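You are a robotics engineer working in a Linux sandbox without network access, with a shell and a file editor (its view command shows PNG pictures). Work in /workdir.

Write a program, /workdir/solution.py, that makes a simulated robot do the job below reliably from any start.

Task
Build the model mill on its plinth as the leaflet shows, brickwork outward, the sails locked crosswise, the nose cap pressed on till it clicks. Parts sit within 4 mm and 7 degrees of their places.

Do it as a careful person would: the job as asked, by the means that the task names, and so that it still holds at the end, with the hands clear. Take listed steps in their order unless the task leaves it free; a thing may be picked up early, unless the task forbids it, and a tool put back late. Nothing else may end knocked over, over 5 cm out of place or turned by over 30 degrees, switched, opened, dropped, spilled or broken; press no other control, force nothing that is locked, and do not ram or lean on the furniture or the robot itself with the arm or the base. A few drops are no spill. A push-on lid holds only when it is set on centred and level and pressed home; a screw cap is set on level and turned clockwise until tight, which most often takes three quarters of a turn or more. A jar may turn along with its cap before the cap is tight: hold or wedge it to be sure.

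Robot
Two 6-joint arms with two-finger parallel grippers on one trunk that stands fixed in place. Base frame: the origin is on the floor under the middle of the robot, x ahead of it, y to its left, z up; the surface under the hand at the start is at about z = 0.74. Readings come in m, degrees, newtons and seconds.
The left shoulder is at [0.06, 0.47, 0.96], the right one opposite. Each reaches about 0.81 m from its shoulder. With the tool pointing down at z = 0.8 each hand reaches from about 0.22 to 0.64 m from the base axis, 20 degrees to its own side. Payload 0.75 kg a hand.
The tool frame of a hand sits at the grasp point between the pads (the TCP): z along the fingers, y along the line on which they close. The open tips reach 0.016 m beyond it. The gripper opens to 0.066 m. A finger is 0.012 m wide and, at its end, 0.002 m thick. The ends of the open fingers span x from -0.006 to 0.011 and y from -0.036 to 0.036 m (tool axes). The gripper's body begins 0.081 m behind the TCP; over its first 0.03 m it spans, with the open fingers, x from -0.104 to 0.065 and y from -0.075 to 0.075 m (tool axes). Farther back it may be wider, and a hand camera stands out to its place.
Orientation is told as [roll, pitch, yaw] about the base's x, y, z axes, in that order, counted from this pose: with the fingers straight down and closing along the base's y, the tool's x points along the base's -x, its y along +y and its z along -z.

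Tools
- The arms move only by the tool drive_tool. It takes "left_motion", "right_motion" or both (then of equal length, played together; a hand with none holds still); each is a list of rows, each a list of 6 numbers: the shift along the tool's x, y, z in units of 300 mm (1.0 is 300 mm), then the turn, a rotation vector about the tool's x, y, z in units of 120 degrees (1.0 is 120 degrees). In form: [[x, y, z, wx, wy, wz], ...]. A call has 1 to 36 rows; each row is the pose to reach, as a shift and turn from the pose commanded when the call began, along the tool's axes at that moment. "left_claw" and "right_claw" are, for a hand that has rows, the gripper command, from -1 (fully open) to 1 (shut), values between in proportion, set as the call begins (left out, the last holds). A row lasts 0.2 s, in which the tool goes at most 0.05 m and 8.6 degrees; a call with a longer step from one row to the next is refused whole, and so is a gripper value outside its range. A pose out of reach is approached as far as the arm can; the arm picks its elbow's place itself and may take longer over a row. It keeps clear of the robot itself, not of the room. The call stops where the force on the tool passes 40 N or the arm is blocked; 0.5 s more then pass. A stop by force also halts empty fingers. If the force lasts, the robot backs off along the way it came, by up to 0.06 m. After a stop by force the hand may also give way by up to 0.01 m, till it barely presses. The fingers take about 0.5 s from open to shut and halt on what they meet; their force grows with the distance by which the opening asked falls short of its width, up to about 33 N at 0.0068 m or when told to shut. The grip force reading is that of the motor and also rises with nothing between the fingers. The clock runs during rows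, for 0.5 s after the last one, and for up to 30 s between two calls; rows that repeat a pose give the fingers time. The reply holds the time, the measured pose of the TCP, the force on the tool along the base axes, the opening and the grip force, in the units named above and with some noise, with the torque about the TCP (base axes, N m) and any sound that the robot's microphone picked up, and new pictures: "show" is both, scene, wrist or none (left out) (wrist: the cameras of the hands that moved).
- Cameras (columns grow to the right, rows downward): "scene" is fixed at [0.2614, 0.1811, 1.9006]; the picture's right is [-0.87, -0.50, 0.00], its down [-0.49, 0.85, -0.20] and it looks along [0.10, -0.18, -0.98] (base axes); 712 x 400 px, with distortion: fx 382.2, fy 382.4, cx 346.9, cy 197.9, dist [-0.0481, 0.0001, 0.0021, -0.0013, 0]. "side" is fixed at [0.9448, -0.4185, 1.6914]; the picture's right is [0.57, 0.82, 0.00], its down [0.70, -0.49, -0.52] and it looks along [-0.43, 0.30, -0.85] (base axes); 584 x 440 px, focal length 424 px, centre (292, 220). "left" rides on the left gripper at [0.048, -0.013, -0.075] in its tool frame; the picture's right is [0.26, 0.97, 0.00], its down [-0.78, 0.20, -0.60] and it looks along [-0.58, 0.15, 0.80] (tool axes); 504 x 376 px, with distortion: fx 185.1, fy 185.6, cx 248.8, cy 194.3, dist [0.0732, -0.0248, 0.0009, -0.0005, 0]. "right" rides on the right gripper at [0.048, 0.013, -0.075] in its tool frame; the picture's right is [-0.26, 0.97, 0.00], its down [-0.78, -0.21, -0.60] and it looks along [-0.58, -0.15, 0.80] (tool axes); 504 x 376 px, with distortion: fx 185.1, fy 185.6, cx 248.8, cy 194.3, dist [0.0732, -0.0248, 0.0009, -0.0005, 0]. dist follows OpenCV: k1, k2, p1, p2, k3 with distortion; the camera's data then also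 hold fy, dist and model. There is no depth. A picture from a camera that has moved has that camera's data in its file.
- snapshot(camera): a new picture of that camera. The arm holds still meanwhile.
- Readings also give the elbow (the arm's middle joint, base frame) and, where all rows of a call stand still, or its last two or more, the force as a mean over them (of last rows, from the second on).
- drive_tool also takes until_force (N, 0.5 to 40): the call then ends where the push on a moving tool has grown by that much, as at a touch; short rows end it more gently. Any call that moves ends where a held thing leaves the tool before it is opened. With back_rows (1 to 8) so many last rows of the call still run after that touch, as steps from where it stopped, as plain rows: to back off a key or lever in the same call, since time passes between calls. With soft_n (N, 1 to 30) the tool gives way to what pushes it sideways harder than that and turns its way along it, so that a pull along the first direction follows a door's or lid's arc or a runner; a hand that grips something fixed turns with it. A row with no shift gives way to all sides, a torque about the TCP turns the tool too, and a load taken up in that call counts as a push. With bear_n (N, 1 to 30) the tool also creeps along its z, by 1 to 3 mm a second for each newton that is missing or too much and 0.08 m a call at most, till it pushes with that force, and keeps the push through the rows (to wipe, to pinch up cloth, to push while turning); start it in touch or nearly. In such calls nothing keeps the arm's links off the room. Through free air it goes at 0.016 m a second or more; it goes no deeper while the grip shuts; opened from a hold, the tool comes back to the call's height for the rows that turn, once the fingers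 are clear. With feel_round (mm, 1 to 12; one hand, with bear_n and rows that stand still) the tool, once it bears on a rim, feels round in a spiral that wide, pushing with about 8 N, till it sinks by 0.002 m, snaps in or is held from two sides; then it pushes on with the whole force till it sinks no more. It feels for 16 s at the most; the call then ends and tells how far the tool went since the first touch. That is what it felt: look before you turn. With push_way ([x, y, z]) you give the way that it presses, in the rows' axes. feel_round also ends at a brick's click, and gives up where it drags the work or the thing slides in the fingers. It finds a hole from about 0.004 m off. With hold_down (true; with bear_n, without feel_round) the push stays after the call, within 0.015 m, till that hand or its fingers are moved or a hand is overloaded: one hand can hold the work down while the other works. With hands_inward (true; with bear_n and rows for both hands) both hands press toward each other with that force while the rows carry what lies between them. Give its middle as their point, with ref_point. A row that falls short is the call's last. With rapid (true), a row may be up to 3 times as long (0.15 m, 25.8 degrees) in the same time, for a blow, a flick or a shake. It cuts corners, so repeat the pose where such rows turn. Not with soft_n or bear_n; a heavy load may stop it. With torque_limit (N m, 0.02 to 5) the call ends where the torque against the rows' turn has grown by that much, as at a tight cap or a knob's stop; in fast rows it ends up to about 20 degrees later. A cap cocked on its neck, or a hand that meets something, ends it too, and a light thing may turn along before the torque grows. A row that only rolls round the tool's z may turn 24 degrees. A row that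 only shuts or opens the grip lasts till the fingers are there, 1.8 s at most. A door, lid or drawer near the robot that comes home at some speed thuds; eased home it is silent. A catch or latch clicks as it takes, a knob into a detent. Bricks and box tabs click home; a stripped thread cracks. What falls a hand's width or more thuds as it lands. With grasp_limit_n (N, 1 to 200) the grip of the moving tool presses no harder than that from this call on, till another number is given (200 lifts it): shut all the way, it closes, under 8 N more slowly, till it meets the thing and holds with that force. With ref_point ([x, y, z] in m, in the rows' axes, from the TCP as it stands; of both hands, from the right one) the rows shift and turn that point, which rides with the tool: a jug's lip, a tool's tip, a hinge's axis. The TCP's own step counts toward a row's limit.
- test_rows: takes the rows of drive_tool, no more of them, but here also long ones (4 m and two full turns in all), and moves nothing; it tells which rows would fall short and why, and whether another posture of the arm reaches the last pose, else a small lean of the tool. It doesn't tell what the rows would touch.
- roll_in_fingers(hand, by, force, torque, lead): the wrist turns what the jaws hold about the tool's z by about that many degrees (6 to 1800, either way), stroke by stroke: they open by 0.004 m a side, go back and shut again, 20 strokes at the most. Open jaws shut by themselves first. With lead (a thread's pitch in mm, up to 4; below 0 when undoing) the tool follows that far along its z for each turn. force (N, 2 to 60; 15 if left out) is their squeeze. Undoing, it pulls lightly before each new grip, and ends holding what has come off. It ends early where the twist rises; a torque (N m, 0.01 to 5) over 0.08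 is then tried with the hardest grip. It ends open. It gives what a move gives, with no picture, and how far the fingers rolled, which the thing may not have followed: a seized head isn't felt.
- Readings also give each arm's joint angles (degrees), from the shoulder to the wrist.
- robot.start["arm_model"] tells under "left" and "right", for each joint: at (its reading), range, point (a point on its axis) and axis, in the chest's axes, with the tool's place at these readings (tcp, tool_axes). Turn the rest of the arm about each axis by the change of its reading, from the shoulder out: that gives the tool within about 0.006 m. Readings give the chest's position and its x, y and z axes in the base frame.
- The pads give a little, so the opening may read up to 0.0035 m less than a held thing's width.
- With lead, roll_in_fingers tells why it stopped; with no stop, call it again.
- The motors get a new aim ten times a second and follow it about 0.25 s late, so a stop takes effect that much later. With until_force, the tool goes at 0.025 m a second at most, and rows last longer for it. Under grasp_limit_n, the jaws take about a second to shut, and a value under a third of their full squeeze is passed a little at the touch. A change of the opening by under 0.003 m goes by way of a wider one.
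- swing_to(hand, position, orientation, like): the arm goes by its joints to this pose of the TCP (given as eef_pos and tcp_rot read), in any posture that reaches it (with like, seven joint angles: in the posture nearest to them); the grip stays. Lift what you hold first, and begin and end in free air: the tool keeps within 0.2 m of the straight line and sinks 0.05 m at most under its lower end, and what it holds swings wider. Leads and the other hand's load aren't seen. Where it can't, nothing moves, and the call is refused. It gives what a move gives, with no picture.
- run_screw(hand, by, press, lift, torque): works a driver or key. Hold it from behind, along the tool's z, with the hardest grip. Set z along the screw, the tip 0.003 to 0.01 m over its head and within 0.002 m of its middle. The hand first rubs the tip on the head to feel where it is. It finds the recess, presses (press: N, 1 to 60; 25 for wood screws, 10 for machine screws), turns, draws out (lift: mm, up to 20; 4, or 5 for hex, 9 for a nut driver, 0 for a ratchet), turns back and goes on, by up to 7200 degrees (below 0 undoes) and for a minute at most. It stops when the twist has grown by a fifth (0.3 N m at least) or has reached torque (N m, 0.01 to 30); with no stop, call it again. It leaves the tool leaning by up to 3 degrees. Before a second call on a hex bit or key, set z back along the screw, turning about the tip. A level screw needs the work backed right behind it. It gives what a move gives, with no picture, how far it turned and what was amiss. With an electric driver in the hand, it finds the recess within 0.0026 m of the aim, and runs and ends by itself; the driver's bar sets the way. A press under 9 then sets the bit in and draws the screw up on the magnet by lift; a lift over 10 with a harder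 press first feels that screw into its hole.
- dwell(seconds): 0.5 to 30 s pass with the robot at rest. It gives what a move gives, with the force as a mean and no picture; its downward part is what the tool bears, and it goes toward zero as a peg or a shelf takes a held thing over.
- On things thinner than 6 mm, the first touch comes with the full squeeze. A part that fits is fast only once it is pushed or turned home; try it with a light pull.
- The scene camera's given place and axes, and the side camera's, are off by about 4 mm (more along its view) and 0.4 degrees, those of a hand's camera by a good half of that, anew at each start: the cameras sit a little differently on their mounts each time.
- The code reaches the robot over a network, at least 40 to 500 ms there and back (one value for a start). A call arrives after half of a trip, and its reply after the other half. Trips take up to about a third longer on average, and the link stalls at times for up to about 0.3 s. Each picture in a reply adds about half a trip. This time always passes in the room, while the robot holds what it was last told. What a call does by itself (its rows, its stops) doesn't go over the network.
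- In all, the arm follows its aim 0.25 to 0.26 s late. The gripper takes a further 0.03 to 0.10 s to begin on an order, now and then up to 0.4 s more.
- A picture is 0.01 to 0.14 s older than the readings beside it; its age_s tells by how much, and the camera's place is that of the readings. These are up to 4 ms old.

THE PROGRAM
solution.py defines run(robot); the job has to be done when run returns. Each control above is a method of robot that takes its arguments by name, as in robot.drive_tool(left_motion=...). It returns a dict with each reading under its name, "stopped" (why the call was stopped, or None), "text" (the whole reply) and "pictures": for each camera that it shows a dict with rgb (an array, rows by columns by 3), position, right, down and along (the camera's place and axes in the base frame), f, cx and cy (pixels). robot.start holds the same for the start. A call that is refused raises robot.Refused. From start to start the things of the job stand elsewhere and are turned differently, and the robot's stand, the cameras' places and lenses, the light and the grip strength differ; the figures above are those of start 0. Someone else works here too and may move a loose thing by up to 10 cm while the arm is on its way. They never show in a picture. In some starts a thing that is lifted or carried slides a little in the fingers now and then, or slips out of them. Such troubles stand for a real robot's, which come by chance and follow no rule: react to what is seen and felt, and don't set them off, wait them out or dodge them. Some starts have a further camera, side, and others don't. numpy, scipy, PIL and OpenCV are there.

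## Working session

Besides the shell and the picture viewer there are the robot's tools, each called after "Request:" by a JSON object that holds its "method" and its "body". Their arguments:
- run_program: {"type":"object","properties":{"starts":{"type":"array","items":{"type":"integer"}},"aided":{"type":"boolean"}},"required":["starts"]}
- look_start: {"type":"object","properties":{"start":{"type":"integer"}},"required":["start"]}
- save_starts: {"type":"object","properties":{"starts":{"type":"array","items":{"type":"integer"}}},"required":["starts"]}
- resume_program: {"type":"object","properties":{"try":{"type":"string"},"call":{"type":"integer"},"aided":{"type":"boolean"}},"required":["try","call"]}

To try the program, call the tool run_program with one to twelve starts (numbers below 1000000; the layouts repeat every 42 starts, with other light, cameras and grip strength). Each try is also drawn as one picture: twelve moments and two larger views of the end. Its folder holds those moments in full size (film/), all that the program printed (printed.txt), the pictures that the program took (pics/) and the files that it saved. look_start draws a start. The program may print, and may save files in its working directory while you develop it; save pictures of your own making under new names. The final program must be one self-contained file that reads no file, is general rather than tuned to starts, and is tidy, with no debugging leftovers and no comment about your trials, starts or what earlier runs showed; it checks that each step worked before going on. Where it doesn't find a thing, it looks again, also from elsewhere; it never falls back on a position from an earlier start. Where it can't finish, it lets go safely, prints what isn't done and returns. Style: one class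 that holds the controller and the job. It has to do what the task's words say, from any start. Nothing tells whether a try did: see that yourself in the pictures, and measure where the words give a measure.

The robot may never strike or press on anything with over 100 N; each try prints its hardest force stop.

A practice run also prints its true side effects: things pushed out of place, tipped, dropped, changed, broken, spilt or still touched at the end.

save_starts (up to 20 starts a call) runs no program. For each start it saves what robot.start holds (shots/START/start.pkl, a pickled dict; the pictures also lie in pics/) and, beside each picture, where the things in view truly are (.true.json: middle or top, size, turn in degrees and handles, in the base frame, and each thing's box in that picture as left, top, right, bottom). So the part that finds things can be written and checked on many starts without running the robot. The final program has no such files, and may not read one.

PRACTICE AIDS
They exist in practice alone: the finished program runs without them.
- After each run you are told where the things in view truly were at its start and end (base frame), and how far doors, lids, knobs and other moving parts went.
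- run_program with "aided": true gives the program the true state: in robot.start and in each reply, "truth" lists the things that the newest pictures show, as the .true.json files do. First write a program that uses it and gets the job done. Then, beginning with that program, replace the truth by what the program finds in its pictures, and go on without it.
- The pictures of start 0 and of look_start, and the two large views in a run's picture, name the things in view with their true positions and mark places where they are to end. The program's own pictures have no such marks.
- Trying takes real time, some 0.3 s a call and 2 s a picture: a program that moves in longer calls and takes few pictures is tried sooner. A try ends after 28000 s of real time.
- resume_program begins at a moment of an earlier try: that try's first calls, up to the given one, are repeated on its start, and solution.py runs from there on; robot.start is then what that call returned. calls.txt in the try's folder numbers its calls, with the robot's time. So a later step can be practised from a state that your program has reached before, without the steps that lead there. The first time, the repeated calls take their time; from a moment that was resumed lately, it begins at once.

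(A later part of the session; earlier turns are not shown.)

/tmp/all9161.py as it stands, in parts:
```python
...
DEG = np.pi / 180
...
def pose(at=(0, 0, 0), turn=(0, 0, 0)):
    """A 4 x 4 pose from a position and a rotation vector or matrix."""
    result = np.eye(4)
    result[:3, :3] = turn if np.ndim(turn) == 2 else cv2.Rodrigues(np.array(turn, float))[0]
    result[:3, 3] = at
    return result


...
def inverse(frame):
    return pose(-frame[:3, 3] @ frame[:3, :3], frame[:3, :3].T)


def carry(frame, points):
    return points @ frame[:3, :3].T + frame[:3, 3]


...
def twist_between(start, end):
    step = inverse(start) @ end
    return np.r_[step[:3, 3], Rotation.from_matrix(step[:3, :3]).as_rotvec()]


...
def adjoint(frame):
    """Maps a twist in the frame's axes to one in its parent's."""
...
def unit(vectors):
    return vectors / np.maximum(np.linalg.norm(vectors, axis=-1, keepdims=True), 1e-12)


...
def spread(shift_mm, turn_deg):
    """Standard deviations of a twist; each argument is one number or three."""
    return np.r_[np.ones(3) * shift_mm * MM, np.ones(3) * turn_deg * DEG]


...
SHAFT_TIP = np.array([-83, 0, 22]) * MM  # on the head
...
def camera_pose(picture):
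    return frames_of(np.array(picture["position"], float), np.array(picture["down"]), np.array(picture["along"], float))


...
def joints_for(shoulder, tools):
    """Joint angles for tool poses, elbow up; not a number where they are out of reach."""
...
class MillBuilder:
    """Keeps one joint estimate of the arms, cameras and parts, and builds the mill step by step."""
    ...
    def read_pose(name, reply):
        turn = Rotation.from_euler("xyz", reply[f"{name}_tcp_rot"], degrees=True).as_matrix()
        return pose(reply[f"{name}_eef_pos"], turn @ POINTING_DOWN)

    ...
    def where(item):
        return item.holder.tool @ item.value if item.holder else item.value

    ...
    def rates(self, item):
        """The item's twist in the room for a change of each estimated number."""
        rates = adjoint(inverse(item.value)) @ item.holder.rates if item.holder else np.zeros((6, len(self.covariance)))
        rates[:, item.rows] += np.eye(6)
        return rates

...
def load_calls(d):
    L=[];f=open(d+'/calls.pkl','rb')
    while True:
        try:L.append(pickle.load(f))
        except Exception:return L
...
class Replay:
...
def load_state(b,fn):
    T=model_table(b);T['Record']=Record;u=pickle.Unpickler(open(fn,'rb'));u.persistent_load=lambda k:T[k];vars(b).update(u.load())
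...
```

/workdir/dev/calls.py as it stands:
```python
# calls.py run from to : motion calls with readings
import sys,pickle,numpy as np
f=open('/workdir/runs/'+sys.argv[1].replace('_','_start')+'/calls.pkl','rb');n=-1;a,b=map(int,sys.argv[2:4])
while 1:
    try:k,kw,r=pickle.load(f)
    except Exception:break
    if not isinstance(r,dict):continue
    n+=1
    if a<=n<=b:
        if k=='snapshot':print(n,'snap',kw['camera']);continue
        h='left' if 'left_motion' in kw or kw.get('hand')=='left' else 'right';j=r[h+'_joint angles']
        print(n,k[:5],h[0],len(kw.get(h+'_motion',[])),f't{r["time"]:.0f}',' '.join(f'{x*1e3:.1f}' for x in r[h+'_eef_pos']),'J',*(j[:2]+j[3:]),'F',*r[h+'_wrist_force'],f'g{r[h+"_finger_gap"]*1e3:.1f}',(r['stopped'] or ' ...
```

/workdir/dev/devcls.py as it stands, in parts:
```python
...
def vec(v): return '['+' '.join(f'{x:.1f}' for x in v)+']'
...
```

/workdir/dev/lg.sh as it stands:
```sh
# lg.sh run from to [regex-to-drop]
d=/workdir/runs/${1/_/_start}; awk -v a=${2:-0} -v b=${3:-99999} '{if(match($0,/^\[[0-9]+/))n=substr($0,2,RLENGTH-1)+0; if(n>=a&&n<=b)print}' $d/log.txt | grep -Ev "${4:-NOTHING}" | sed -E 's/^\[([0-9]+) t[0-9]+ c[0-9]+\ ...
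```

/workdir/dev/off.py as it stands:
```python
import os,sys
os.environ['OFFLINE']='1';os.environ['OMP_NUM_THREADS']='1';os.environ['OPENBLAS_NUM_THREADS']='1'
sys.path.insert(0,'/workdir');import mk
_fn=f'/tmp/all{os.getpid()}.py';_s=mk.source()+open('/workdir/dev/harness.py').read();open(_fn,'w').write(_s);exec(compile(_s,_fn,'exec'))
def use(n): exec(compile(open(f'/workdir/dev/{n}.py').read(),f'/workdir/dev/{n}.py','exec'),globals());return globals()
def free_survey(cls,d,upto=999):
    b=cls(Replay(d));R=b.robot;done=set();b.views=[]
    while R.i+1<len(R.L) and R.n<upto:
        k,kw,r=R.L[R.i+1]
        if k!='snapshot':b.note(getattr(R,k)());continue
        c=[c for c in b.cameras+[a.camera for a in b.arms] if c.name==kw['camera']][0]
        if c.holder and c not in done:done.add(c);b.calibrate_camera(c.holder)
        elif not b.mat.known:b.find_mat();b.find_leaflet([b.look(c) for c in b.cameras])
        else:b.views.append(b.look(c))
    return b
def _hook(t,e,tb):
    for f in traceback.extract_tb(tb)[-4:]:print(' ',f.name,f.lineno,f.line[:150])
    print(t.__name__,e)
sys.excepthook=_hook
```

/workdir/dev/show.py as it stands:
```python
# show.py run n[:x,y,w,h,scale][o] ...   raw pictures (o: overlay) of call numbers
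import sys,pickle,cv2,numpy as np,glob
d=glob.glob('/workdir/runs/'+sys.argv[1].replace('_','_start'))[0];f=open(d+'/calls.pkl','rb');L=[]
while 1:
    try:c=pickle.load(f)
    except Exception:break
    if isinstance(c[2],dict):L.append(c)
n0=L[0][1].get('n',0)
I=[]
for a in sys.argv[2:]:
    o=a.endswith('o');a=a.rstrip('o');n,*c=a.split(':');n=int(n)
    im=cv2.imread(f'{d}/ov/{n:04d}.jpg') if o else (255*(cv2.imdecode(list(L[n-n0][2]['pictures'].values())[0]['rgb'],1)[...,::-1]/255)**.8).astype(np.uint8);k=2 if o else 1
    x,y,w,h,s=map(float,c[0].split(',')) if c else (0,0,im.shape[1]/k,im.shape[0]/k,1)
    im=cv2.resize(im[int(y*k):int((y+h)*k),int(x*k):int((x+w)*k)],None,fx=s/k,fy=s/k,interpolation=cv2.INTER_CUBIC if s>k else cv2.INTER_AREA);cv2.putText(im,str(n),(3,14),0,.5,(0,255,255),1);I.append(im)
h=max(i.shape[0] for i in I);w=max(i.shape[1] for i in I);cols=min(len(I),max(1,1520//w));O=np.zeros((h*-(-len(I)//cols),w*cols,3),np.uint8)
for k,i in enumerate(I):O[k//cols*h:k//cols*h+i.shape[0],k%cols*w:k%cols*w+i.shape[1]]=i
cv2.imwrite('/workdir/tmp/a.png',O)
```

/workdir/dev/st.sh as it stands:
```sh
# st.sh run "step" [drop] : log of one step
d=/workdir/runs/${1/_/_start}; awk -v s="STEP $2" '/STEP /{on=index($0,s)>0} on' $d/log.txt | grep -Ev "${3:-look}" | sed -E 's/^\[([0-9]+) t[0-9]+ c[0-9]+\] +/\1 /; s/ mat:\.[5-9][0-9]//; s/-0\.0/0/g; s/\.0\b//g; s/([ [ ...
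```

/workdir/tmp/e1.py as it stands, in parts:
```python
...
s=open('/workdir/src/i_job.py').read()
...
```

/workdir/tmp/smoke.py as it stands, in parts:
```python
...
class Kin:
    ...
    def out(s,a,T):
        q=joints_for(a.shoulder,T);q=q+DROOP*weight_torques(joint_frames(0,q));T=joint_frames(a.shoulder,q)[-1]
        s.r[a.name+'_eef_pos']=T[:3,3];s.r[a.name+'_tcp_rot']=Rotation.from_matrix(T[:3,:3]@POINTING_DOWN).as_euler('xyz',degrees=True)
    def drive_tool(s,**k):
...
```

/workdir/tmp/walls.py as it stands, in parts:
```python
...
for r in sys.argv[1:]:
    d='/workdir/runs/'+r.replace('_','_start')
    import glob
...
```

```bash
cd /workdir && bash dev/lg.sh 021_74 240 262; echo; bash dev/lg.sh 021_53 294 312; echo; bash dev/st.sh 021_74 doorstep 'lined'; echo; bash dev/lg.sh 021_49 505 570 'lined'
```

```text
240 lined [0 -.4 14.3 -.1 .2 0]
242 look r plin:.78 doorwall:.89
242 saw [-.1 -.7 7.3 0 .4 -.1] v1 [.2 -.4 7.6] base [.2 .2 -.2 -.2 .1 -.1]
244 look r plin:.81 doorwall:.89
244 saw [0 -.3 1.9 -.2 .1 .1] v0 [.3 .1 2.1] base [.3 .2 -.3 -.2 .1 -.2]
248 look l plin:.79 doorwall:.73
249 look r plin:.76 doorwall:.81
249 left [-.2 4.3 1.2 5.4 -.2 .1] base [.1 .2 0 .1 .2 .1]
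249 TROUBLE the door wall does not sit in its place add/fit/fit
249 STEP door wall
252 look r
257 look r
257 look r doorwall:.89
257 look r doorwall:.89
257 inspect door wall .89 [.3 -3 .1 -3.6 .1 -.1] at [-28.7 .4 35.7] up [0 0 1]
257 DONE door wall [.2 1 .7 1.3 0 .2]
257 STEP left window wall
257 take left left window wall cost 2.9 w 6 slant 0 at [-21 0 41] dir [-.5 0 -.9]
260 look l leftwall:.91

294 look r plin:.70 leftwall:.57
294 saw [-.2 -1.2 9.1 0 .4 -.1] v1 [-.1 -1.5 9.2] base [-.1 0 -.1 0 -.1 .3]
296 look r plin:.70 leftwall:.56
296 saw [-.7 -.4 5.9 .3 .5 -.1] v0 [-.5 -1 6] base [-.1 .1 -.1 0 -.1 .3]
298 look r plin:.69 leftwall:.71
298 saw [-.7 -.2 1.4 .3 .2 -.1] v0 [-.6 -.8 1.5] base [-.1 .1 -.3 0 0 .3]
302 look l plin:.77 leftwall:.95
303 look r deck:.47 plin:.70 leftwall:.78
303 left [-2.2 12.2 -.1 20 3.1 -14.1] base [-.1 -.1 -.1 -.1 -.1 .3]
303 TROUBLE the left window wall does not sit in its place add/fit/fit
303 STEP left window wall
305 look l
307 look l leftwall:.42
307 look l leftwall:.73
307 look l leftwall:.80
307 inspect left window wall .68 [1.2 -13.9 5.8 -24.2 -1.8 3.6] at [10.4 37.6 35.8] up [.1 0 1]
307 take left left window wall cost 1.2 w 6 slant 0 at [0 0 41] dir [-.5 0 -.9]

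317 STEP doorstep
320 look r
322 look r
322 look r door:.68
322 look r door:.67
322 inspect doorstep .62 [.4 7.6 4.8 -11.1 -.8 3.1] at [120 -389.2 12.9] up [.5 -.1 .9]
322 take right doorstep cost 16.4 w 28 slant -27 at [-2.9 1.5 -2] dir [-.5 .2 -.9]
326 look r deck:.33 door:.66
328 look r door:.62
333 look r darksail:.23 door:.83
333 took gap 4.9 41.2 
333 TROUBLE the doorstep is not where the hand is <close_on
335 STEP doorstep
337 look r darksail:.24
340 look r darksail:.23
340 look r darksail:.24 door:.77
340 look r darksail:.23 door:.60
340 inspect doorstep .62 [0 -2.7 3 3.9 1.3 1.3] at [130 -386.2 7.7] up [.4 -.3 .9]
340 take right doorstep cost 18.2 w 32 slant 0 at [5.5 0 8.9] dir [-.3 0 -1]
343 look r darksail:.30 door:.82
345 look r darksail:.19 door:.74
350 look r darksail:.22 door:.90
350 took gap 4.9 44.8 
350 TROUBLE the doorstep is not where the hand is <close_on
352 STEP doorstep
354 look r darksail:.41
356 look r darksail:.35
356 look r darksail:.81
356 look r darksail:.82
356 inspect dark sail .81 [.3 -.8 0 -.5 .1 3.4] at [122 -330.2 11.4] up [0 0 1]
358 look r
360 look r door:.19
360 inspect doorstep .19 [0 0 0 0 0 0] at [125.9 -387.7 -1.7] up [.6 -.1 .8]
360 TROUBLE the doorstep is not where it was seen <inspect
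360 STEP doorstep
360 search doorstep
367 look s
368 look s
370 look r
370 found .82 [36.5 432.6 .6] up [0 0 1]
372 look l plin:.40
374 look l
374 look l plin:.40 door:.83
374 look l door:.74
374 inspect doorstep .77 [.1 -.2 -.1 .2 -.1 0] at [35.3 433 1.2] up [0 0 1]
374 take left doorstep cost 5.7 w 32 slant -9 at [6.2 .4 4.9] dir [.5 .2 -.9]
377 look l door:.85
379 look l door:.77
381 look l door:.67
386 look l door:.21
386 took gap 30.9 30.9 [-.8 .1 -.1 9 -.2 -.1]
386 fit doorstep left [-56.3 60.8 48.4 31.5 57.6 -71.7]
390 look r deck:.41 plin:.82 door:.53
391 look l doorwall:.41 leftwall:.42 backwall:.26 plin:.60 door:.25
393 look l leftwall:.37 backwall:.36 plin:.57 door:.24
394 look r deck:.42 plin:.80 door:.45
396 look r deck:.41 plin:.79
396 saw [.9 .4 7.8 0 0 -.2] v1 [.7 .5 7.8] base [0 .1 -.1 0 .1 0]
398 look r deck:.41 plin:.80
398 saw [1.1 -.1 4.9 0 -.1 -.2] v0 [.8 -.1 4.9] base [-.1 .1 -.2 .1 .2 .1]
400 look r deck:.41 plin:.84
400 saw [1.2 -.4 4.9 -.3 -.4 -.6] v0 [1.3 -1 4.9] base [.4 -.1 -.2 .2 .2 .5]
403 look r deck:.42 plin:.85
403 saw [1.1 -.6 4.5 -.3 -.7 -.6] v.2 [1.3 -1.2 4.5] base [.4 -.2 -.1 .2 .2 .4]
406 look r deck:.41 plin:.83
406 saw [1.4 -.5 4.4 -.1 -.4 -.4] v.4 [1.7 -1.1 4.5] base [.6 -.2 -.1 .3 .3 .5]
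410 look r deck:.42 plin:.84 door:.27
410 saw [1.3 -.5 4.7 -.6 -.7 -.7] v.6 [1.5 -1.1 4.8] base [.5 -.2 -.1 .3 .2 .4]
416 look r deck:.41 plin:.84
416 saw [1.1 -.2 5 -.6 -.5 -.3] v.8 [1.2 -.6 5] base [.3 -.1 -.1 .2 .2 .4]
416 TROUBLE the doorstep does not go home <press_home
417 STEP doorstep
417 change lay [-24.6 145.4 10.5] up [-.7 0 .7]
421 look l plin:.43 leftwall:.48 door:.22
427 look l righwall:.36
429 look l
429 look l righwall:.36 door:.95
429 look l door:.58
429 inspect doorstep .74 [.2 -1.6 .5 -.6 -2.2 1.3] at [-26.8 145.4 11.7] up [-.7 0 .7]
429 take left doorstep cost 4.8 w 32 slant 0 at [5 0 7] dir [.5 0 -.9]
432 look l leftwall:.50 door:.96
434 look l door:.95
436 look l plin:.11 door:.92
443 look l door:.83
443 took gap 31.6 31.6 [.5 -.1 -.2 0 .9 0]
443 fit doorstep left [-57.2 60 50.5 32.7 56.7 105.8]
447 look r doorwall:.45 plin:.74 door:.61
448 look l plin:.68 door:.87
450 look l plin:.81 door:.69
451 look r head:.46 doorwall:.41 plin:.75 door:.39
454 look r head:.45 doorwall:.45 plin:.73 door:.34
454 saw [.1 -.1 8.5 .1 -.1 .4] v1 [-.2 .5 8.7] base [-.4 .6 .1 .2 .1 -.4]
456 look r head:.43 doorwall:.39 plin:.71 door:.31
456 saw [-.2 .4 1.5 .1 .3 .4] v0 [-.4 .9 1.7] base [-.3 .8 .3 .3 -.1 -.3]
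458 look r head:.47 plin:.73 door:.37
458 saw [.3 -.3 .4 0 .1 -.3] v0 [.2 -.3 .6] base [-.2 .7 .2 .3 0 .2]
462 look l plin:.75 door:.85
463 look r head:.50 doorwall:.39 plin:.76 door:.61
463 left [-.2 -.1 .2 -.4 -.3 .2] base [0 .4 .2 .3 -.1 0]
463 DONE doorstep [-.2 -.1 .2 -.4 -.3 .2]

506 look l righrail:.54
509 look r righrail:.61
509 take right right railing cost 8.1 w 4 slant 0 at [-25.7 0 17] dir [.9 0 -.5]
513 look r righrail:.41
513 took gap 3.1 17.3 
513 TROUBLE the right railing is not where the hand is add/fetch/change_grasp/change_grasp/take/take/close_on
515 STEP back railing
515 change pass [-115 -111.4 155.3] up [.1 .7 .7]
519 look l righrail:.51
522 look r righrail:.73
522 take right right railing cost 8.1 w 4 slant 0 at [-25.7 0 17] dir [.9 0 -.5]
526 look r righrail:.66
526 took gap 3.1 16.9 
526 TROUBLE the right railing is not where the hand is add/fetch/change_grasp/change_grasp/take/take/close_on
528 STEP back railing
528 change pass [-107.3 -109.2 153.6] up [-.2 -.3 .9]
531 look l righrail:.54
534 look r righrail:.61
534 take right right railing cost 8.1 w 4 slant 0 at [-25.7 0 17] dir [.9 0 -.5]
538 look r righrail:.51
543 look r righrail:.79
543 took gap 3.1 16.5 
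543 TROUBLE the right railing is not where the hand is add/fetch/change_grasp/change_grasp/take/take/close_on
545 STEP back railing
545 fit back railing left [-26.3 66.2 41.8 -71 57.4 96.9]
550 look r deck:.90 righrail:.73
551 look l deck:.77 righrail:.59
551 TROUBLE the left arm does not reach that far add/fit/fit/pass_gate/line_up/settle/glide/follow
552 STEP back railing
552 change pass [-110.8 -112.3 153.4] up [-.3 .2 .9]
556 look l righrail:.38
558 look r righrail:.35
558 take right right railing cost 8.1 w 4 slant 0 at [-12.9 0 17] dir [.9 0 -.5]
561 look r righrail:.66
563 look r righrail:.62
563 took gap 3.1 17.4 
563 TROUBLE the right railing is not where the hand is add/fetch/change_grasp/change_grasp/take/take/close_on
565 STEP back railing
565 change pass [-116.8 -110.8 158.6] up [.1 1 .2]
568 look l righrail:.38
```

```bash
cd /workdir && for r in 45 61; do echo "=== $r"; bash dev/st.sh 021_$r "dark sail" 'look|STEP|lined|took' | sed -E 's/base \[([^ ]+ [^ ]+) .* ([^ ]+)\]/b[\1 \2]/'; done
```

```text
=== 45
868 inspect dark sail .75 [.3 -.3 .1 1.3 0 0] at [-41.8 -454.8 .4] up [0 0 1]
868 take right dark sail cost .8 w 16 slant 0 at [0 0 -5] dir [0 0 -1]
880 fit dark sail right [72.6 53.3 62.8 -96.4 74.5 -15.8]
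897 saw [0 -4.2 41 .9 .1 0] v0 [-.4 .2 41.2] b[.8 -.1 -.7]
900 saw [-1.7 -6.3 41.1 2.3 .1 0] v0 [-1.8 1.6 39.4] b[1.9 .4 -1.5]
909 saw [.2 -5.3 41.3 .8 .2 0] v0 [-.3 -.6 40.4] b[1.8 .4 -1.1]
912 saw [-1.2 -6.2 41.1 1.3 0 0] v0 [-.6 .2 38.9] b[2.7 .5 -1.1]
919 saw [1.4 -3.8 41.3 .1 -.2 0] v.5 [1.4 -.9 40.3] b[.7 .1 -.4]
922 saw [.1 -5.2 41.2 1.4 -.2 0] v0 [.1 .8 38.3] b[2.4 .7 -1.2]
932 saw [1.8 -4.8 41.2 .7 -.9 0] v.7 [2.8 -1.2 39.8] b[2 0 -.4]
935 saw [.5 -6.2 41.1 1.6 -.5 0] v0 [1.2 -.6 38.6] b[2.6 .6 -1]
942 saw [-.5 -5.6 41.2 .9 .1 0] v0 [-.9 -1 40.3] b[1.7 .6 -.8]
945 saw [-.9 -6.1 41.5 1.4 -.5 0] v0 [-.4 -.7 39.1] b[2.6 .7 -.8]
953 saw [.3 -5.5 41.5 .6 -.3 0] v0 [.4 -1.5 40.4] b[1.5 .3 -.4]
961 saw [.7 -5 41.6 1.5 -.9 0] v.5 [2 .8 40.1] b[2.3 .3 -.6]
970 saw [2.1 -3.2 41.1 -.1 .1 0] v.7 [2.8 .2 39.6] b[-.2 .6 -1]
973 saw [.3 -3.5 41.1 .5 -.9 0] v0 [2.6 1.1 37.7] b[1.3 .4 -.7]
984 saw [0 -3.6 41.6 .3 .3 0] v0 [-.9 .5 41.4] b[1.1 .9 -1]
992 saw [.4 -3.7 41.3 .3 .1 0] v0 [.1 -.3 41.7] b[.7 .9 -1]
995 saw [-1.3 -5 41.7 1.8 -.2 0] v0 [-1.4 1 40] b[2.2 1.4 -1.5]
995 TROUBLE the dark sail does not go in <pass_gate
996 fit dark sail right [72.2 53.2 61.9 -95.7 74.2 -17.5]
1008 saw [1.2 -3.5 41.3 .7 -.5 0] v0 [1.2 .7 40.7] b[-.9 -.7 .8]
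1011 saw [-1.5 -4.7 41.8 2 -.5 0] v0 [-1.4 1.4 39.4] b[.5 -.1 .4]
1021 saw [1.1 -4.8 41.5 0 -.2 0] v0 [1.2 -1 39.7] b[-.7 -.6 .9]
1029 saw [-1.3 -5.4 41.7 1.1 -.2 0] v.5 [-1.5 -.4 41] b[-.5 -.2 .7]
1037 saw [.6 -3.2 41.5 1.3 -.9 0] v.7 [2.5 2.6 40.2] b[.1 -.5 1]
1047 saw [1.1 -3.6 41.8 .8 .2 0] v0 [0 .9 41.2] b[-.8 0 .5]
1055 saw [-.3 -4.3 41.3 .7 -.1 0] v0 [-1 .2 40.8] b[-.6 -.3 .7]
1058 saw [-2.2 -5.8 41.7 2.1 -.8 0] v0 [-1.6 1.3 39] b[.9 .3 .4]
1067 saw [-.5 -4.8 41.4 -.1 -.4 0] v.5 [-.1 -1.1 39.6] b[-.7 -.5 1]
1077 saw [.5 -4.6 41.4 .6 -.7 0] v.7 [1.4 -.4 40.9] b[-.8 -.5 1]
1085 saw [.2 -4.1 42.2 1.3 -.2 0] v0 [-.1 1.2 41.1] b[-.5 .1 .4]
1092 saw [.4 -6 41.8 .9 -.3 0] v0 [.2 -1.6 41.3] b[-.6 .1 .6]
1092 TROUBLE the dark sail does not go in <pass_gate
1093 fit dark sail right [72.2 52.7 63.3 -96.6 73.9 -15.9]
1104 saw [-1 -3.6 41.3 .8 -.2 0] v0 [-1.8 .7 41.1] b[-.4 -.4 .1]
1107 saw [-2.2 -5 42.1 2.3 -1.1 0] v0 [-.8 1.1 39.4] b[.9 .3 -.1]
1115 saw [-.5 -5.5 41.4 .5 .2 0] v0 [-.8 -1.2 41.2] b[-.4 .2 -.1]
1124 saw [-.6 -3.7 41.5 .5 -.8 0] v.5 [.7 -.1 40.7] b[-.1 -.3 .3]
1133 saw [-1.1 -7.3 42.1 3.3 -1.4 0] v.7 [.9 1.1 39.2] b[1.9 .3 0]
1140 saw [-1.1 -5.6 41.2 1.2 -.8 0] v0 [.2 -1.2 40.3] b[.1 -.1 .1]
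1143 saw [-2.7 -5.7 42.1 2.7 -1.8 0] v0 [-.5 1 38.8] b[1.8 .4 -.2]
1152 saw [-.5 -6 41.6 2 -.4 0] v0 [-.4 -.4 40.6] b[-.1 .1 -.1]
1159 saw [.2 -5.6 42 1.3 -.8 0] v.5 [1.8 .5 39.7] b[1.2 .2 .1]
1166 saw [.1 -6.8 41.8 1.5 -1 0] v.7 [2 -1.2 39.5] b[.8 .1 .1]
1173 saw [-1 -4.2 41.8 .7 -.3 0] v0 [-.7 .3 40.7] b[.4 .2 .1]
1181 saw [-2.1 -5.3 42.7 2.8 -.9 0] v0 [-1.5 1.4 40.9] b[.8 -.1 .2]
1181 TROUBLE the dark sail does not go in <pass_gate
1182 fit dark sail right [72 52.2 63.4 -95.5 73 -16.8]
1193 saw [-1.1 -4 41.3 -.7 0 0] v0 [-.2 .3 41.5] b[-.6 -.2 .1]
1196 saw [-1.5 -4.1 41.6 -.3 -.3 0] v0 [-.3 1.5 39.8] b[1 .3 -.1]
1203 saw [.3 -4.3 41.5 .2 -.4 0] v0 [.3 -1.1 40.2] b[-1.7 -.1 .3]
1212 saw [-1.1 -.3 36.9 -1.8 -1.6 0] v.5 [1 -1 38.5] b[-3.2 -.5 3]
1215 saw [-.8 .5 22.7 -2.2 -1.9 0] v0 [1.5 -.2 24] b[-3 -.4 3.2]
1218 saw [-.1 .8 7.9 -2.3 -1.1 0] v0 [.7 .4 9.1] b[-2.6 -.6 2.8]
1221 saw [.1 .7 -.9 -1.8 -1.6 0] v0 [1.4 1 -.5] b[-2.3 -1.7 2.7]
1226 left [-.7 -.1 .4 2.8 -2.4 0] b[-3 -.8 3.3]
1226 DONE dark sail [8 -8.2 1.1 5.6 -1.5 6.1]
=== 61
1129 inspect dark sail .83 [.3 0 -.1 -.8 -.1 0] at [201.2 -315.9 .1] up [0 0 1]
1129 take right dark sail cost .8 w 16 slant 0 at [0 0 -5] dir [.5 0 -.9]
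1144 fit dark sail right [70.5 25.1 99.7 -96.8 47.6 -12.6]
1160 saw [-.5 .4 34.4 -1.1 -2 0] v0 [-.2 -.7 37.6] b[-.2 -1 1.6]
1163 saw [-.4 .5 17.7 -.8 -1.8 0] v0 [0 .2 20.5] b[-.2 -.7 1.8]
1166 saw [-.7 .5 1.7 -1 -2.2 0] v0 [.7 .1 4.3] b[0 -.7 2.4]
1171 left [-1.1 -.6 1.4 4.3 -3.5 0] b[-.9 -.5 2.2]
1171 DONE dark sail [-3.1 .6 -.5 4.9 -3.3 1.7]
```

```bash
cd /workdir && bash dev/lg.sh 021_45 880 935; python3 dev/show.py 021_45 897:100,60,300,220,1.6o 896:100,60,300,220,1.6o 889:100,60,300,220,1.6o 2>&1 | tail -1; ls runs/021_start45/ov | sed -n '/088[0-9]/p;/089/p' | tr '\n' ' '
```

```text
880 look r darksail:.76
880 took gap 15.3 15.3 [.2 1.2 0 -2.5 -.2 -.2]
880 fit dark sail right [72.6 53.3 62.8 -96.4 74.5 -15.8]
885 look l fronrail:.42 head:.82 darksail:.71
886 look r deck:.48 head:.81 darksail:.82
889 look r deck:.41 head:.77 darksail:.84
890 look l fronrail:.36 head:.79 darksail:.68
894 lined [-.7 -.3 45.3 .1 .1 0]
896 look l fronrail:.45 head:.81 darksail:.69
897 look r deck:.39 head:.75 darksail:.84
897 saw [0 -4.2 41 .9 .1 0] v0 [-.4 .2 41.2] base [.8 -.1 -.3 .2 .8 -.7]
899 look l fronrail:.38 head:.77 darksail:.70
900 look r deck:.44 head:.75 darksail:.84
900 saw [-1.7 -6.3 41.1 2.3 .1 0] v0 [-1.8 1.6 39.4] base [1.9 .4 -.7 -.1 1.9 -1.5]
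903 look r deck:.49 head:.74 darksail:.83
904 look l fronrail:.38 head:.76 darksail:.68
906 lined [-.2 .5 45.9 .1 .1 0]
908 look l fronrail:.37 head:.78 darksail:.69
909 look r deck:.39 head:.78 darksail:.84
909 saw [.2 -5.3 41.3 .8 .2 0] v0 [-.3 -.6 40.4] base [1.8 .4 -.4 -.3 1.1 -1.1]
911 look l fronrail:.41 head:.79 darksail:.68
912 look r deck:.41 head:.77 darksail:.83
912 saw [-1.2 -6.2 41.1 1.3 0 0] v0 [-.6 .2 38.9] base [2.7 .5 -.3 -.5 1.6 -1.1]
914 look r deck:.44 head:.79 darksail:.85
915 look l head:.78 darksail:.70
916 lined [.1 -.5 45 -.1 -.2 0]
918 look l fronrail:.49 head:.79 darksail:.71
919 look r head:.74 darksail:.84
919 saw [1.4 -3.8 41.3 .1 -.2 0] v0.5 [1.4 -.9 40.3] base [.7 .1 -.5 -.2 .7 -.4]
921 look l fronrail:.36 head:.80 darksail:.69
922 look r deck:.47 head:.73 darksail:.84
922 saw [.1 -5.2 41.2 1.4 -.2 0] v0 [.1 .8 38.3] base [2.4 .7 -.4 -.4 1.7 -1.2]
924 look r head:.75 darksail:.84
925 look l fronrail:.43 head:.77 darksail:.69
929 lined [.6 1 45.1 .1 .2 0]
931 look l fronrail:.48 head:.81 darksail:.69
932 look r deck:.31 head:.76 darksail:.84
932 saw [1.8 -4.8 41.2 .7 -.9 0] v0.7 [2.8 -1.2 39.8] base [2 0 0 -.2 1.5 -.4]
934 look l fronrail:.34 head:.81 darksail:.69
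935 look r deck:.36 head:.76 darksail:.84
935 saw [.5 -6.2 41.1 1.6 -.5 0] v0 [1.2 -.6 38.6] base [2.6 .6 -.2 -.6 1.8 -1]
0880.jpg 0885.jpg 0886.jpg 0889.jpg 0890.jpg 0896.jpg 0897.jpg 0899.jpg 
```

```bash
cd /workdir && python3 dev/show.py 021_45 890:130,40,250,190,2o 896:130,40,250,190,2o 899:130,40,250,190,2 889:130,60,250,190,2o 897:130,60,250,190,2o 900:130,60,250,190,2; python3 dev/calls.py 021_45 891 900
```

```text
891 drive r 3 t1415 374.9 46.1 953.8 J 77.4 50.6 69.5 -96.3 79.3 -11.5 F 0.2 -2.3 -0.4 g15.3 
892 drive r 3 t1416 375.2 46.4 956.1 J 77.4 50.6 69.1 -96.3 79.4 -11.9 F 0.2 0.1 0.3 g15.3 
893 drive r 3 t1417 375.2 47.2 955.6 J 77.4 50.6 69.1 -96.3 79.2 -11.8 F 0.4 2.3 0.0 g15.3 
894 drive r 3 t1419 375.5 46.6 954.4 J 77.4 50.7 69.1 -96.2 79.3 -11.8 F 0.9 2.9 -0.7 g15.3 
895 drive r 6 t1420 379.6 46.8 955.0 J 76.9 50.8 68.8 -96.6 78.8 -12.0 F -2.1 -2.6 -0.6 g15.3 
896 snap left
897 snap right
898 drive r 5 t1423 381.0 48.8 955.2 J 76.8 51.1 68.3 -96.7 78.5 -12.1 F 0.4 6.2 -2.1 g15.3 
899 snap left
900 snap right
```

View /workdir/tmp/a.png

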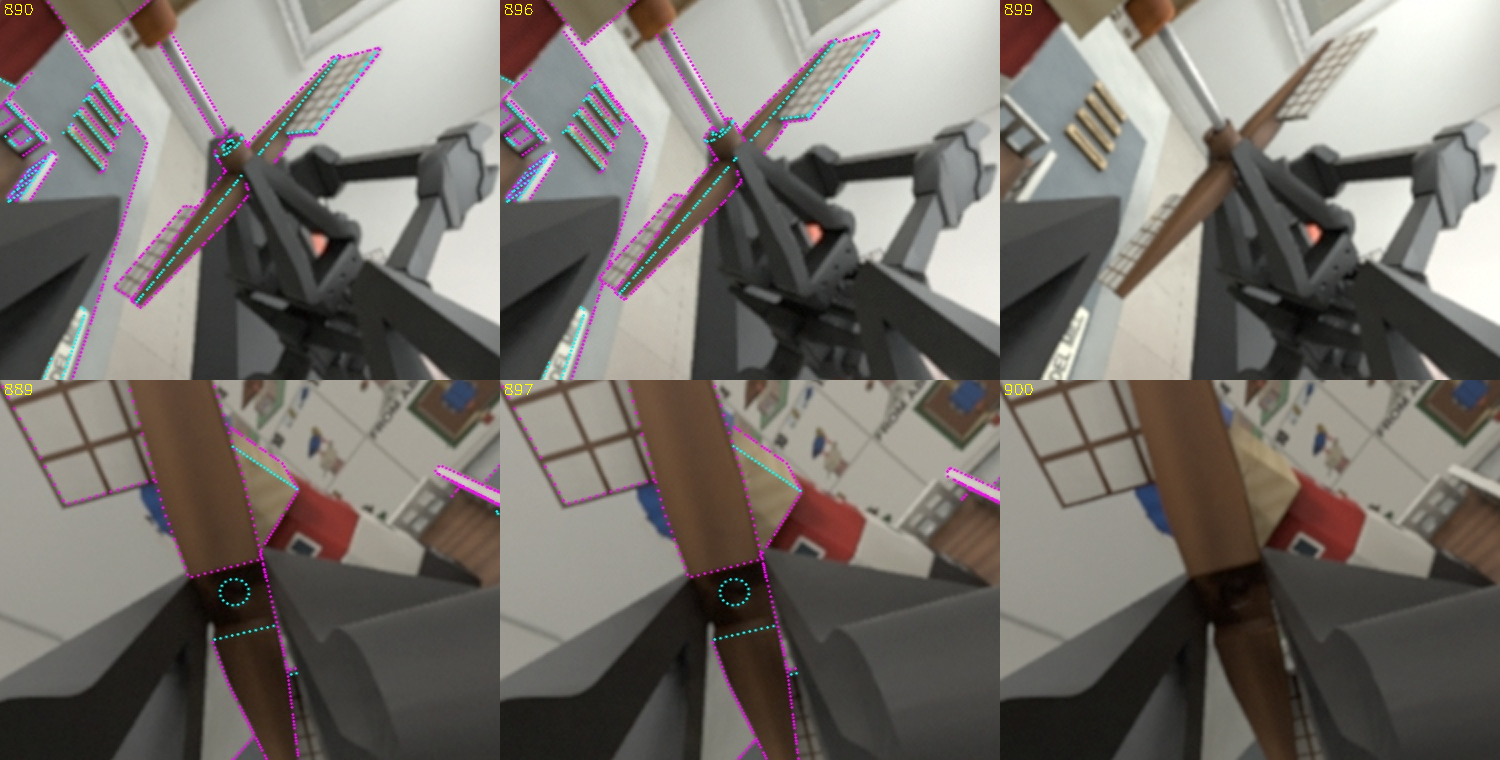

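```bash
cd /workdir/dev && cat > /workdir/tmp/rp.py <<'E'
import sys;sys.path.insert(0,'/workdir/dev')
from off import *
G=use('devcls');Dev=G['Dev']
d='/workdir/runs/'+sys.argv[1].replace('_','_start');n=int(sys.argv[2]);end=int(sys.argv[3])
class D(Dev):
    def study(s,v,*f,**k):
        if s.robot.n>end:sys.exit()
        return MillBuilder.study(s,v,*f,**k)
    def track(s,v,th,*a,**k):
        fit=super().track(v,th,*a,**k)
        h=s.built['head']
        if th in(h,t):
            tip=carry(h.value,SHAFT_TIP);hub=carry(s.where(t),Z*t.model.low[2])
            R=h.value[:3,:3]@(adjoint(inverse(pose(SHAFT_TIP)))@s.rates(h))[:3]-s.where(t)[:3,:3]@(adjoint(inverse(pose(Z*t.model.low[2])))@s.rates(t))[:3]
            print(s.robot.n,v.camera.name[0],th.name[:4],f'{fit.score:.2f} len {fit.length:.0f} slack {fit.slack[0]*1e3:.0f}','tip',vec(tip*1e3),'hub',vec(hub*1e3),'d',vec((hub-tip)*1e3),'sd',vec(np.sqrt(np.diag(R@s.covariance@R.T))*1e3),'ray',vec(unit(tip-v.pose[:3,3])))
        return fit
b=D(Replay(d));b.robot=Replay(d,n);load_state(b,d+f'/state{n:04d}.pkl')
t=b.arms[0].load or b.arms[1].load
os.chdir('/tmp');b.fit([s for s in b.steps if s.name not in b.built][0],t)
E
python3 /workdir/tmp/rp.py 021_45 880 912 2>&1 | sed -E 's/ +/ /g' | tail -42
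```

```text
[880 t0 c1] fit dark sail right [72.6 53.3 62.8 -96.4 74.5 -15.8]
 look 1160 return self.study(self.snapshot(camera), *focus)
 study 8 return MillBuilder.study(s,v,*f,**k)
 study 1171 fit = self.track(view, thing, SLACKS if thing in focus else SLACKS[:1])
 track 15 print(s.robot.n,v.camera.name[0],th.name[:4],f'{fit.score:.2f} len {fit.length:.0f} slack {fit.slack[0]*1e3:.0f}','tip',vec(tip*1e3),'hub',vec(hub*1e3
NameError name 'vec' is not defined
```

```bash
cd /workdir/dev && sed -i "s/Dev=G\['Dev'\]/Dev=G['Dev'];vec=G['vec']/" /workdir/tmp/rp.py; python3 /workdir/tmp/rp.py 021_45 880 912 2>&1 | sed -E 's/ +/ /g' | tail -42
```

```text
[880 t0 c1] fit dark sail right [72.6 53.3 62.8 -96.4 74.5 -15.8]
885 l head 0.82 len 260 slack 0 tip [404.4 48.8 958.6] hub [389.4 47.5 960.3] d [-15.0 -1.3 1.7] sd [1.7 1.7 1.5] ray [-0.3 -0.9 -0.2]
885 l dark 0.71 len 701 slack 0 tip [404.2 48.8 958.7] hub [391.4 46.8 959.2] d [-12.8 -2.0 0.6] sd [0.4 1.2 0.5] ray [-0.3 -0.9 -0.2]
886 r head 0.81 len 98 slack 0 tip [404.2 48.0 958.2] hub [393.1 45.5 958.5] d [-11.2 -2.5 0.3] sd [0.4 0.6 0.4] ray [0.9 0.3 -0.2]
886 r dark 0.82 len 894 slack 0 tip [403.8 47.7 958.2] hub [392.4 45.8 958.4] d [-11.4 -2.0 0.2] sd [0.3 0.5 0.3] ray [0.9 0.3 -0.2]
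889 r head 0.77 len 121 slack 0 tip [403.1 47.8 957.7] hub [398.5 44.7 956.8] d [-4.6 -3.1 -0.9] sd [1.3 0.7 0.8] ray [0.9 0.4 -0.2]
889 r dark 0.84 len 889 slack 0 tip [403.1 47.8 957.7] hub [398.4 44.7 956.8] d [-4.8 -3.1 -1.0] sd [1.2 0.5 0.7] ray [0.9 0.4 -0.2]
890 l head 0.79 len 261 slack 0 tip [403.7 48.0 958.1] hub [398.4 44.8 956.9] d [-5.3 -3.2 -1.2] sd [0.5 0.5 0.3] ray [-0.3 -0.9 -0.2]
890 l dark 0.68 len 718 slack 0 tip [404.1 48.3 958.1] hub [397.5 44.9 957.1] d [-6.6 -3.4 -1.0] sd [0.3 0.5 0.3] ray [-0.3 -0.9 -0.2]
[894 t1419 c3] lined [-0.7 -0.3 45.3 0.1 0.1 0.0]
896 l head 0.81 len 250 slack 0 tip [406.1 48.4 959.5] hub [405.4 48.9 958.0] d [-0.7 0.4 -1.5] sd [0.7 1.3 0.7] ray [-0.3 -0.9 -0.2]
896 l dark 0.69 len 735 slack 0 tip [406.0 48.5 959.5] hub [406.6 48.6 957.8] d [0.6 0.1 -1.7] sd [0.3 1.3 0.4] ray [-0.3 -0.9 -0.2]
897 r head 0.75 len 125 slack 0 tip [405.7 48.8 959.5] hub [407.6 45.9 956.8] d [1.9 -2.9 -2.7] sd [0.9 0.7 0.7] ray [0.9 0.4 -0.2]
897 r dark 0.84 len 892 slack 0 tip [405.7 48.8 959.5] hub [407.1 46.0 956.7] d [1.4 -2.8 -2.8] sd [0.8 0.5 0.5] ray [0.9 0.4 -0.2]
[897 t1420 c4] saw [0.0 -4.2 41.0 0.9 0.1 -0.0] v0 [-0.4 0.2 41.2] base [0.8 -0.1 -0.3 0.2 0.8 -0.7]
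899 l head 0.77 len 240 slack 0 tip [407.1 52.3 960.7] hub [407.5 50.9 957.9] d [0.4 -1.3 -2.8] sd [0.7 1.4 0.6] ray [-0.3 -0.9 -0.2]
899 l dark 0.70 len 738 slack 0 tip [407.0 52.3 960.7] hub [408.1 50.8 957.7] d [1.1 -1.5 -3.0] sd [0.3 1.3 0.5] ray [-0.3 -0.9 -0.2]
900 r head 0.75 len 131 slack 0 tip [407.3 50.5 960.6] hub [408.9 47.7 955.3] d [1.6 -2.9 -5.2] sd [0.8 0.7 0.7] ray [0.9 0.4 -0.2]
900 r dark 0.84 len 889 slack 0 tip [407.2 50.5 960.6] hub [408.4 47.6 955.4] d [1.2 -2.9 -5.2] sd [0.7 0.5 0.5] ray [0.9 0.4 -0.2]
[900 t1423 c4] saw [-1.7 -6.3 41.1 2.3 0.1 -0.0] v0 [-1.8 1.6 39.4] base [1.9 0.4 -0.7 -0.1 1.9 -1.5]
903 r head 0.74 len 123 slack 0 tip [406.2 49.2 959.1] hub [399.6 45.7 954.8] d [-6.6 -3.5 -4.3] sd [1.2 0.7 0.7] ray [0.9 0.4 -0.2]
903 r dark 0.83 len 890 slack 0 tip [406.2 49.2 959.1] hub [399.5 45.7 954.8] d [-6.7 -3.5 -4.3] sd [1.1 0.5 0.6] ray [0.9 0.4 -0.2]
904 l head 0.76 len 268 slack 0 tip [404.0 48.8 958.4] hub [399.5 45.7 954.7] d [-4.6 -3.2 -3.6] sd [0.5 0.5 0.3] ray [-0.3 -0.9 -0.2]
904 l dark 0.68 len 713 slack 0 tip [404.3 49.0 958.4] hub [398.8 45.7 954.9] d [-5.5 -3.3 -3.5] sd [0.3 0.5 0.3] ray [-0.3 -0.9 -0.2]
[906 t1429 c5] lined [-0.2 0.5 45.9 0.1 0.1 -0.0]
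908 l head 0.78 len 269 slack 0 tip [407.2 50.0 959.9] hub [406.4 49.0 957.7] d [-0.8 -1.1 -2.2] sd [0.7 1.2 0.6] ray [-0.3 -0.9 -0.2]
908 l dark 0.69 len 734 slack 0 tip [407.1 50.1 959.9] hub [407.6 48.8 957.5] d [0.5 -1.3 -2.4] sd [0.3 1.2 0.4] ray [-0.3 -0.9 -0.2]
909 r head 0.78 len 124 slack 0 tip [406.8 50.1 959.7] hub [408.4 46.2 956.3] d [1.6 -3.8 -3.4] sd [0.9 0.7 0.7] ray [0.9 0.4 -0.2]
909 r dark 0.84 len 890 slack 0 tip [406.7 50.0 959.7] hub [407.8 46.3 956.3] d [1.1 -3.7 -3.4] sd [0.8 0.5 0.5] ray [0.9 0.4 -0.2]
[909 t1431 c5] saw [0.2 -5.3 41.3 0.8 0.2 -0.0] v0 [-0.3 -0.6 40.4] base [1.8 0.4 -0.4 -0.3 1.1 -1.1]
911 l head 0.79 len 293 slack 0 tip [408.2 50.8 960.7] hub [408.2 49.7 958.0] d [0.0 -1.1 -2.7] sd [0.7 1.3 0.6] ray [-0.3 -0.9 -0.2]
911 l dark 0.68 len 734 slack 0 tip [408.1 50.8 960.7] hub [408.7 49.5 958.0] d [0.6 -1.4 -2.8] sd [0.3 1.3 0.4] ray [-0.3 -0.9 -0.2]
912 r head 0.77 len 125 slack 0 tip [407.9 50.3 960.5] hub [409.5 46.9 955.6] d [1.6 -3.4 -4.9] sd [0.9 0.7 0.7] ray [0.9 0.4 -0.2]
912 r dark 0.83 len 891 slack 0 tip [407.9 50.3 960.5] hub [409.1 46.9 955.5] d [1.2 -3.3 -4.9] sd [0.7 0.5 0.5] ray [0.9 0.4 -0.2]
[912 t1434 c6] saw [-1.2 -6.2 41.1 1.3 -0.0 -0.0] v0 [-0.6 0.2 38.9] base [2.7 0.5 -0.3 -0.5 1.6 -1.1]
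```

```bash
cd /workdir/dev && cat > /workdir/tmp/creep.py <<'E'
import sys;sys.path.insert(0,'/workdir/dev')
from off import *
L=[c for c in load_calls('/workdir/runs/'+sys.argv[1].replace('_','_start')) if isinstance(c[2],dict)];h=sys.argv[2]
sh=np.array([.06,.47 if h=='left' else -.47,.96])
lens=inverse(MillBuilder.read_pose(h,L[0][2]))@camera_pose(L[0][2]['pictures'][h])
for n in range(int(sys.argv[3]),int(sys.argv[4])):
    r=L[n][2]
    if h+'_tcp_rot' in r:
        p=MillBuilder.read_pose(h,r);print(n,'drv',r['time'],len(L[n][1].get(h+'_motion',[])),p[:3,3]*1e3,joints_for(sh,p)/DEG)
    if h in r['pictures']:
        q=camera_pose(r['pictures'][h])@inverse(lens);print(n,'pic',r.get('time'),r['pictures'][h].get('age_s'),q[:3,3]*1e3,joints_for(sh,q)/DEG)
E
python3 /workdir/tmp/creep.py 021_45 right 882 913
```

```text
882 drv 1400.8 25 [ 468.3 -125.5 1077.2] [ 59.01  19.95  81.39 -66.97  69.84  -3.65]
883 drv 1405.8 22 [364.9  47.2 957. ] [ 78.57  50.07  68.94 -94.06  80.12 -12.57]
884 drv 1410.2 0 [364.8  47.4 957.5] [ 78.59  50.1   68.83 -94.09  80.2  -12.54]
886 pic None 0.038 [365.57  44.35 956.38] [ 78.43  49.56  70.05 -94.2   79.96 -11.9 ]
887 drv 1412.0 3 [371.3  47.  958.5] [ 77.86  50.14  69.09 -95.4   79.55 -11.92]
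888 drv 1413.2 3 [371.   46.  955.8] [ 77.85  50.19  69.75 -95.83  79.56 -11.55]
889 pic None 0.041 [371.75  42.86 954.23] [ 77.7   49.75  70.92 -95.97  79.41 -10.8 ]
891 drv 1415.1 3 [374.9  46.1 953.8] [ 77.44  50.67  69.38 -96.26  79.33 -11.56]
892 drv 1416.2 3 [375.2  46.4 956.1] [ 77.43  50.6   69.08 -96.19  79.43 -11.84]
893 drv 1417.4 3 [375.2  47.2 955.6] [ 77.43  50.63  69.08 -96.25  79.19 -11.8 ]
894 drv 1418.7 3 [375.5  46.6 954.4] [ 77.39  50.73  69.15 -96.25  79.26 -11.74]
895 drv 1420.5 6 [379.6  46.8 955. ] [ 76.95  50.79  68.94 -96.6   78.76 -11.91]
897 pic None 0.033 [380.56  43.95 954.02] [ 76.78  50.35  69.95 -96.72  78.6  -11.26]
898 drv 1422.9 5 [381.   48.8 955.2] [ 76.84  51.08  68.31 -96.7   78.45 -12.02]
900 pic None 0.018 [381.68  45.56 952.88] [ 76.68  50.66  69.56 -96.86  78.29 -11.34]
901 drv 1424.9 3 [372.9  47.9 958.5] [ 77.72  50.66  68.43 -95.84  79.79 -12.08]
902 drv 1426.1 3 [372.2  46.5 953.2] [ 77.73  50.59  69.63 -96.15  79.44 -11.32]
903 pic None 0.025 [373.09  43.73 952.32] [ 77.56  50.12  70.69 -96.28  79.24 -10.72]
905 drv 1428.0 3 [374.6  47.4 954.9] [ 77.54  50.96  68.38 -95.68  79.57 -11.86]
906 drv 1429.3 3 [375.1  47.8 956.1] [ 77.48  50.81  68.37 -95.68  79.35 -11.92]
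907 drv 1431.1 6 [380.6  47.1 955.2] [ 76.88  51.    68.24 -96.09  78.82 -12.29]
909 pic None 0.035 [381.34  44.4  954.07] [ 76.73  50.53  69.31 -96.18  78.6  -11.67]
910 drv 1433.5 5 [381.7  47.8 955.7] [ 76.79  51.13  67.87 -96.09  78.71 -12.52]
912 pic None 0.05 [382.43  44.94 953.32] [ 76.62  50.66  69.22 -96.34  78.37 -11.55]
```

```bash
cd /workdir/dev && cat > /workdir/tmp/lens.py <<'E'
import sys;sys.path.insert(0,'/workdir/dev')
from off import *
for run in sys.argv[1:]:
  L=[c for c in load_calls('/workdir/runs/'+run.replace('_','_start')) if isinstance(c[2],dict)]
  for h in('left','right'):
    lens=inverse(MillBuilder.read_pose(h,L[0][2]))@camera_pose(L[0][2]['pictures'][h])
    P=[];C=[]
    for _,_,r in L:
        if h+'_tcp_rot' in r:p=MillBuilder.read_pose(h,r)
        if h in r['pictures']:P.append(p);C.append(camera_pose(r['pictures'][h]))
    P=np.array(P);C=np.array(C);T=np.array([twist_between(p,c@inverse(lens)) for p,c in zip(P,C)])/spread(1,1)
    A=np.concatenate([P[:,:3,:3],np.tile(np.eye(3),(len(P),1,1))],2).reshape(-1,6);y=(C-P)[:,:3,3].ravel();x=np.linalg.lstsq(A,y,rcond=None)[0]
    w=Rotation.from_matrix(C[:,:3,:3]@np.swapaxes((P@lens)[:,:3,:3],1,2)).as_rotvec().ravel();u=np.linalg.lstsq(A,w,rcond=None)[0]
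    print(run,h[0],'lens',lens[:3,3]*1e3,'mean',T.mean(0),'sd',T.std(0)[:3],'fit',x*1e3,'res',(A@x-y).std()*1e3,'rot',u[3:]/DEG,f'{(A@u-w).std()/DEG:.2f}')
E
python3 /workdir/tmp/lens.py 021_45 021_48 021_49 021_61 021_66 021_77 021_55 021_53| sed -E 's/ +/ /g; s/([0-9]\.[0-9][0-9])[0-9]+/\1/g'
```

```text
021_45 l lens [ 47.4 -12.69 -73.67] mean [-0.09 -0.23 -0.71 0.03 -0.08 -0.07] sd [0.69 0.62 0.49] fit [ 47.66 -12.65 -75. 0.16 -0.03 -1.25] res 0.16 rot [ 0.03 0.09 -0.05] 0.03
021_45 r lens [ 47.17 10.78 -75.27] mean [ 0.51 1.97 0.1 0.01 -0.12 0.03] sd [0.88 1.04 0.8 ] fit [ 47.67 12.64 -75.02 0.61 -1.43 0.05] res 0.17 rot [ 0.03 0.09 -0.05] 0.04
021_48 l lens [ 47.88 -12.51 -74.11] mean [-0.51 -0.07 -0.28 -0.03 -0.03 -0.02] sd [0.55 0.44 0.4 ] fit [ 47.69 -12.59 -75.07 -0.13 0.02 -1.09] res 0.15 rot [-0.04 0. 0.01] 0.03
021_48 r lens [ 47.88 14.03 -74.85] mean [-0.25 -1.12 0.2 -0.04 -0.05 0.01] sd [0.66 0.81 0.6 ] fit [ 47.7 12.62 -75.03 -0.43 1.21 0.03] res 0.15 rot [-0.04 -0. 0.02] 0.03
021_49 l lens [ 47.61 -12.65 -73.83] mean [ 0.23 0.03 -0.16 -0.01 0.08 0.02] sd [0.73 0.45 0.27] fit [ 47.7 -12.61 -74.99 0.13 -0.15 -1.24] res 0.19 rot [ 0.04 -0.04 0.01] 0.04
021_49 r lens [ 48.26 11.09 -75.16] mean [-0.43 1.42 -0.59 -0.01 0.06 0.02] sd [0.87 0.93 0.58] fit [ 47.66 12.61 -74.97 -0.35 -1.56 0.06] res 0.25 rot [ 0.05 -0.04 0.02] 0.05
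021_61 l lens [ 47.36 -12.61 -73.52] mean [ 0.5 -0.05 -0.74 -0.06 -0.05 -0. ] sd [0.73 0.48 0.41] fit [ 47.66 -12.64 -75.06 0.16 0.11 -1.31] res 0.15 rot [-0.08 0.03 0.03] 0.04
021_61 r lens [ 46.39 12.02 -74.91] mean [ 1.46 0.91 -0.02 -0.05 0. 0. ] sd [0.95 0.85 0.86] fit [ 47.66 12.64 -75.04 1.41 -0.64 0.03] res 0.15 rot [-0.09 0.02 0.03] 0.03
021_66 l lens [ 47.8 -12.35 -74.09] mean [ 0.02 -0.21 -0.08 -0.03 0.1 0.05] sd [0.42 0.24 0.23] fit [ 47.72 -12.62 -75. 0.03 0.15 -0.89] res 0.17 rot [-0.07 -0.09 -0.07] 0.03
021_66 r lens [ 46.77 13.1 -75.12] mean [ 1.08 -0.36 0.56 -0.07 0.11 -0.1 ] sd [0.84 0.63 0.53] fit [ 47.65 12.59 -74.97 1.05 0.38 0.07] res 0.14 rot [-0.07 -0.08 -0.06] 0.03
021_77 l lens [ 47.6 -12.48 -74.17] mean [ 0.09 -0.04 -0.24 -0.08 -0. -0.05] sd [0.53 0.43 0.26] fit [ 47.69 -12.61 -75.07 -0.12 0.04 -0.96] res 0.18 rot [-0.12 -0.03 -0.04] 0.05
021_77 r lens [ 48.21 13.8 -74.9 ] mean [-0.52 -0.89 0.27 -0.05 -0.03 -0.02] sd [0.62 0.6 0.57] fit [ 47.68 12.63 -74.99 -0.31 1.09 0.08] res 0.18 rot [-0.1 -0.04 -0.04] 0.05
021_55 l lens [ 47.92 -12.53 -73.63] mean [-0.14 -0.17 -0.8 0.02 0.02 0. ] sd [0.76 0.65 0.47] fit [ 47.68 -12.63 -75. -0.18 0.06 -1.17] res 0.17 rot [ 0.05 -0.04 0.03] 0.04
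021_55 r lens [ 48.11 13.76 -75.12] mean [-0.31 -1.09 0.43 0.09 0.04 0.03] sd [0.81 1. 0.67] fit [ 47.7 12.62 -75.06 -0.38 1.38 0.03] res 0.18 rot [ 0.05 -0.05 0.02] 0.04
021_53 l lens [ 47.87 -13.01 -73.72] mean [-0.08 0.15 -0.35 -0.07 0.03 -0.02] sd [0.53 0.62 0.35] fit [ 47.7 -12.62 -75.05 -0.11 -0.15 -1.34] res 0.16 rot [-0.05 -0.02 -0. ] 0.04
021_53 r lens [ 49.11 12.95 -74.93] mean [-1.11 0.19 -0.48 -0.08 0.01 -0.04] sd [0.83 1.03 0.7 ] fit [ 47.69 12.65 -75.05 -1.58 0.28 0.03] res 0.18 rot [-0.06 -0.03 -0. ] 0.04
```

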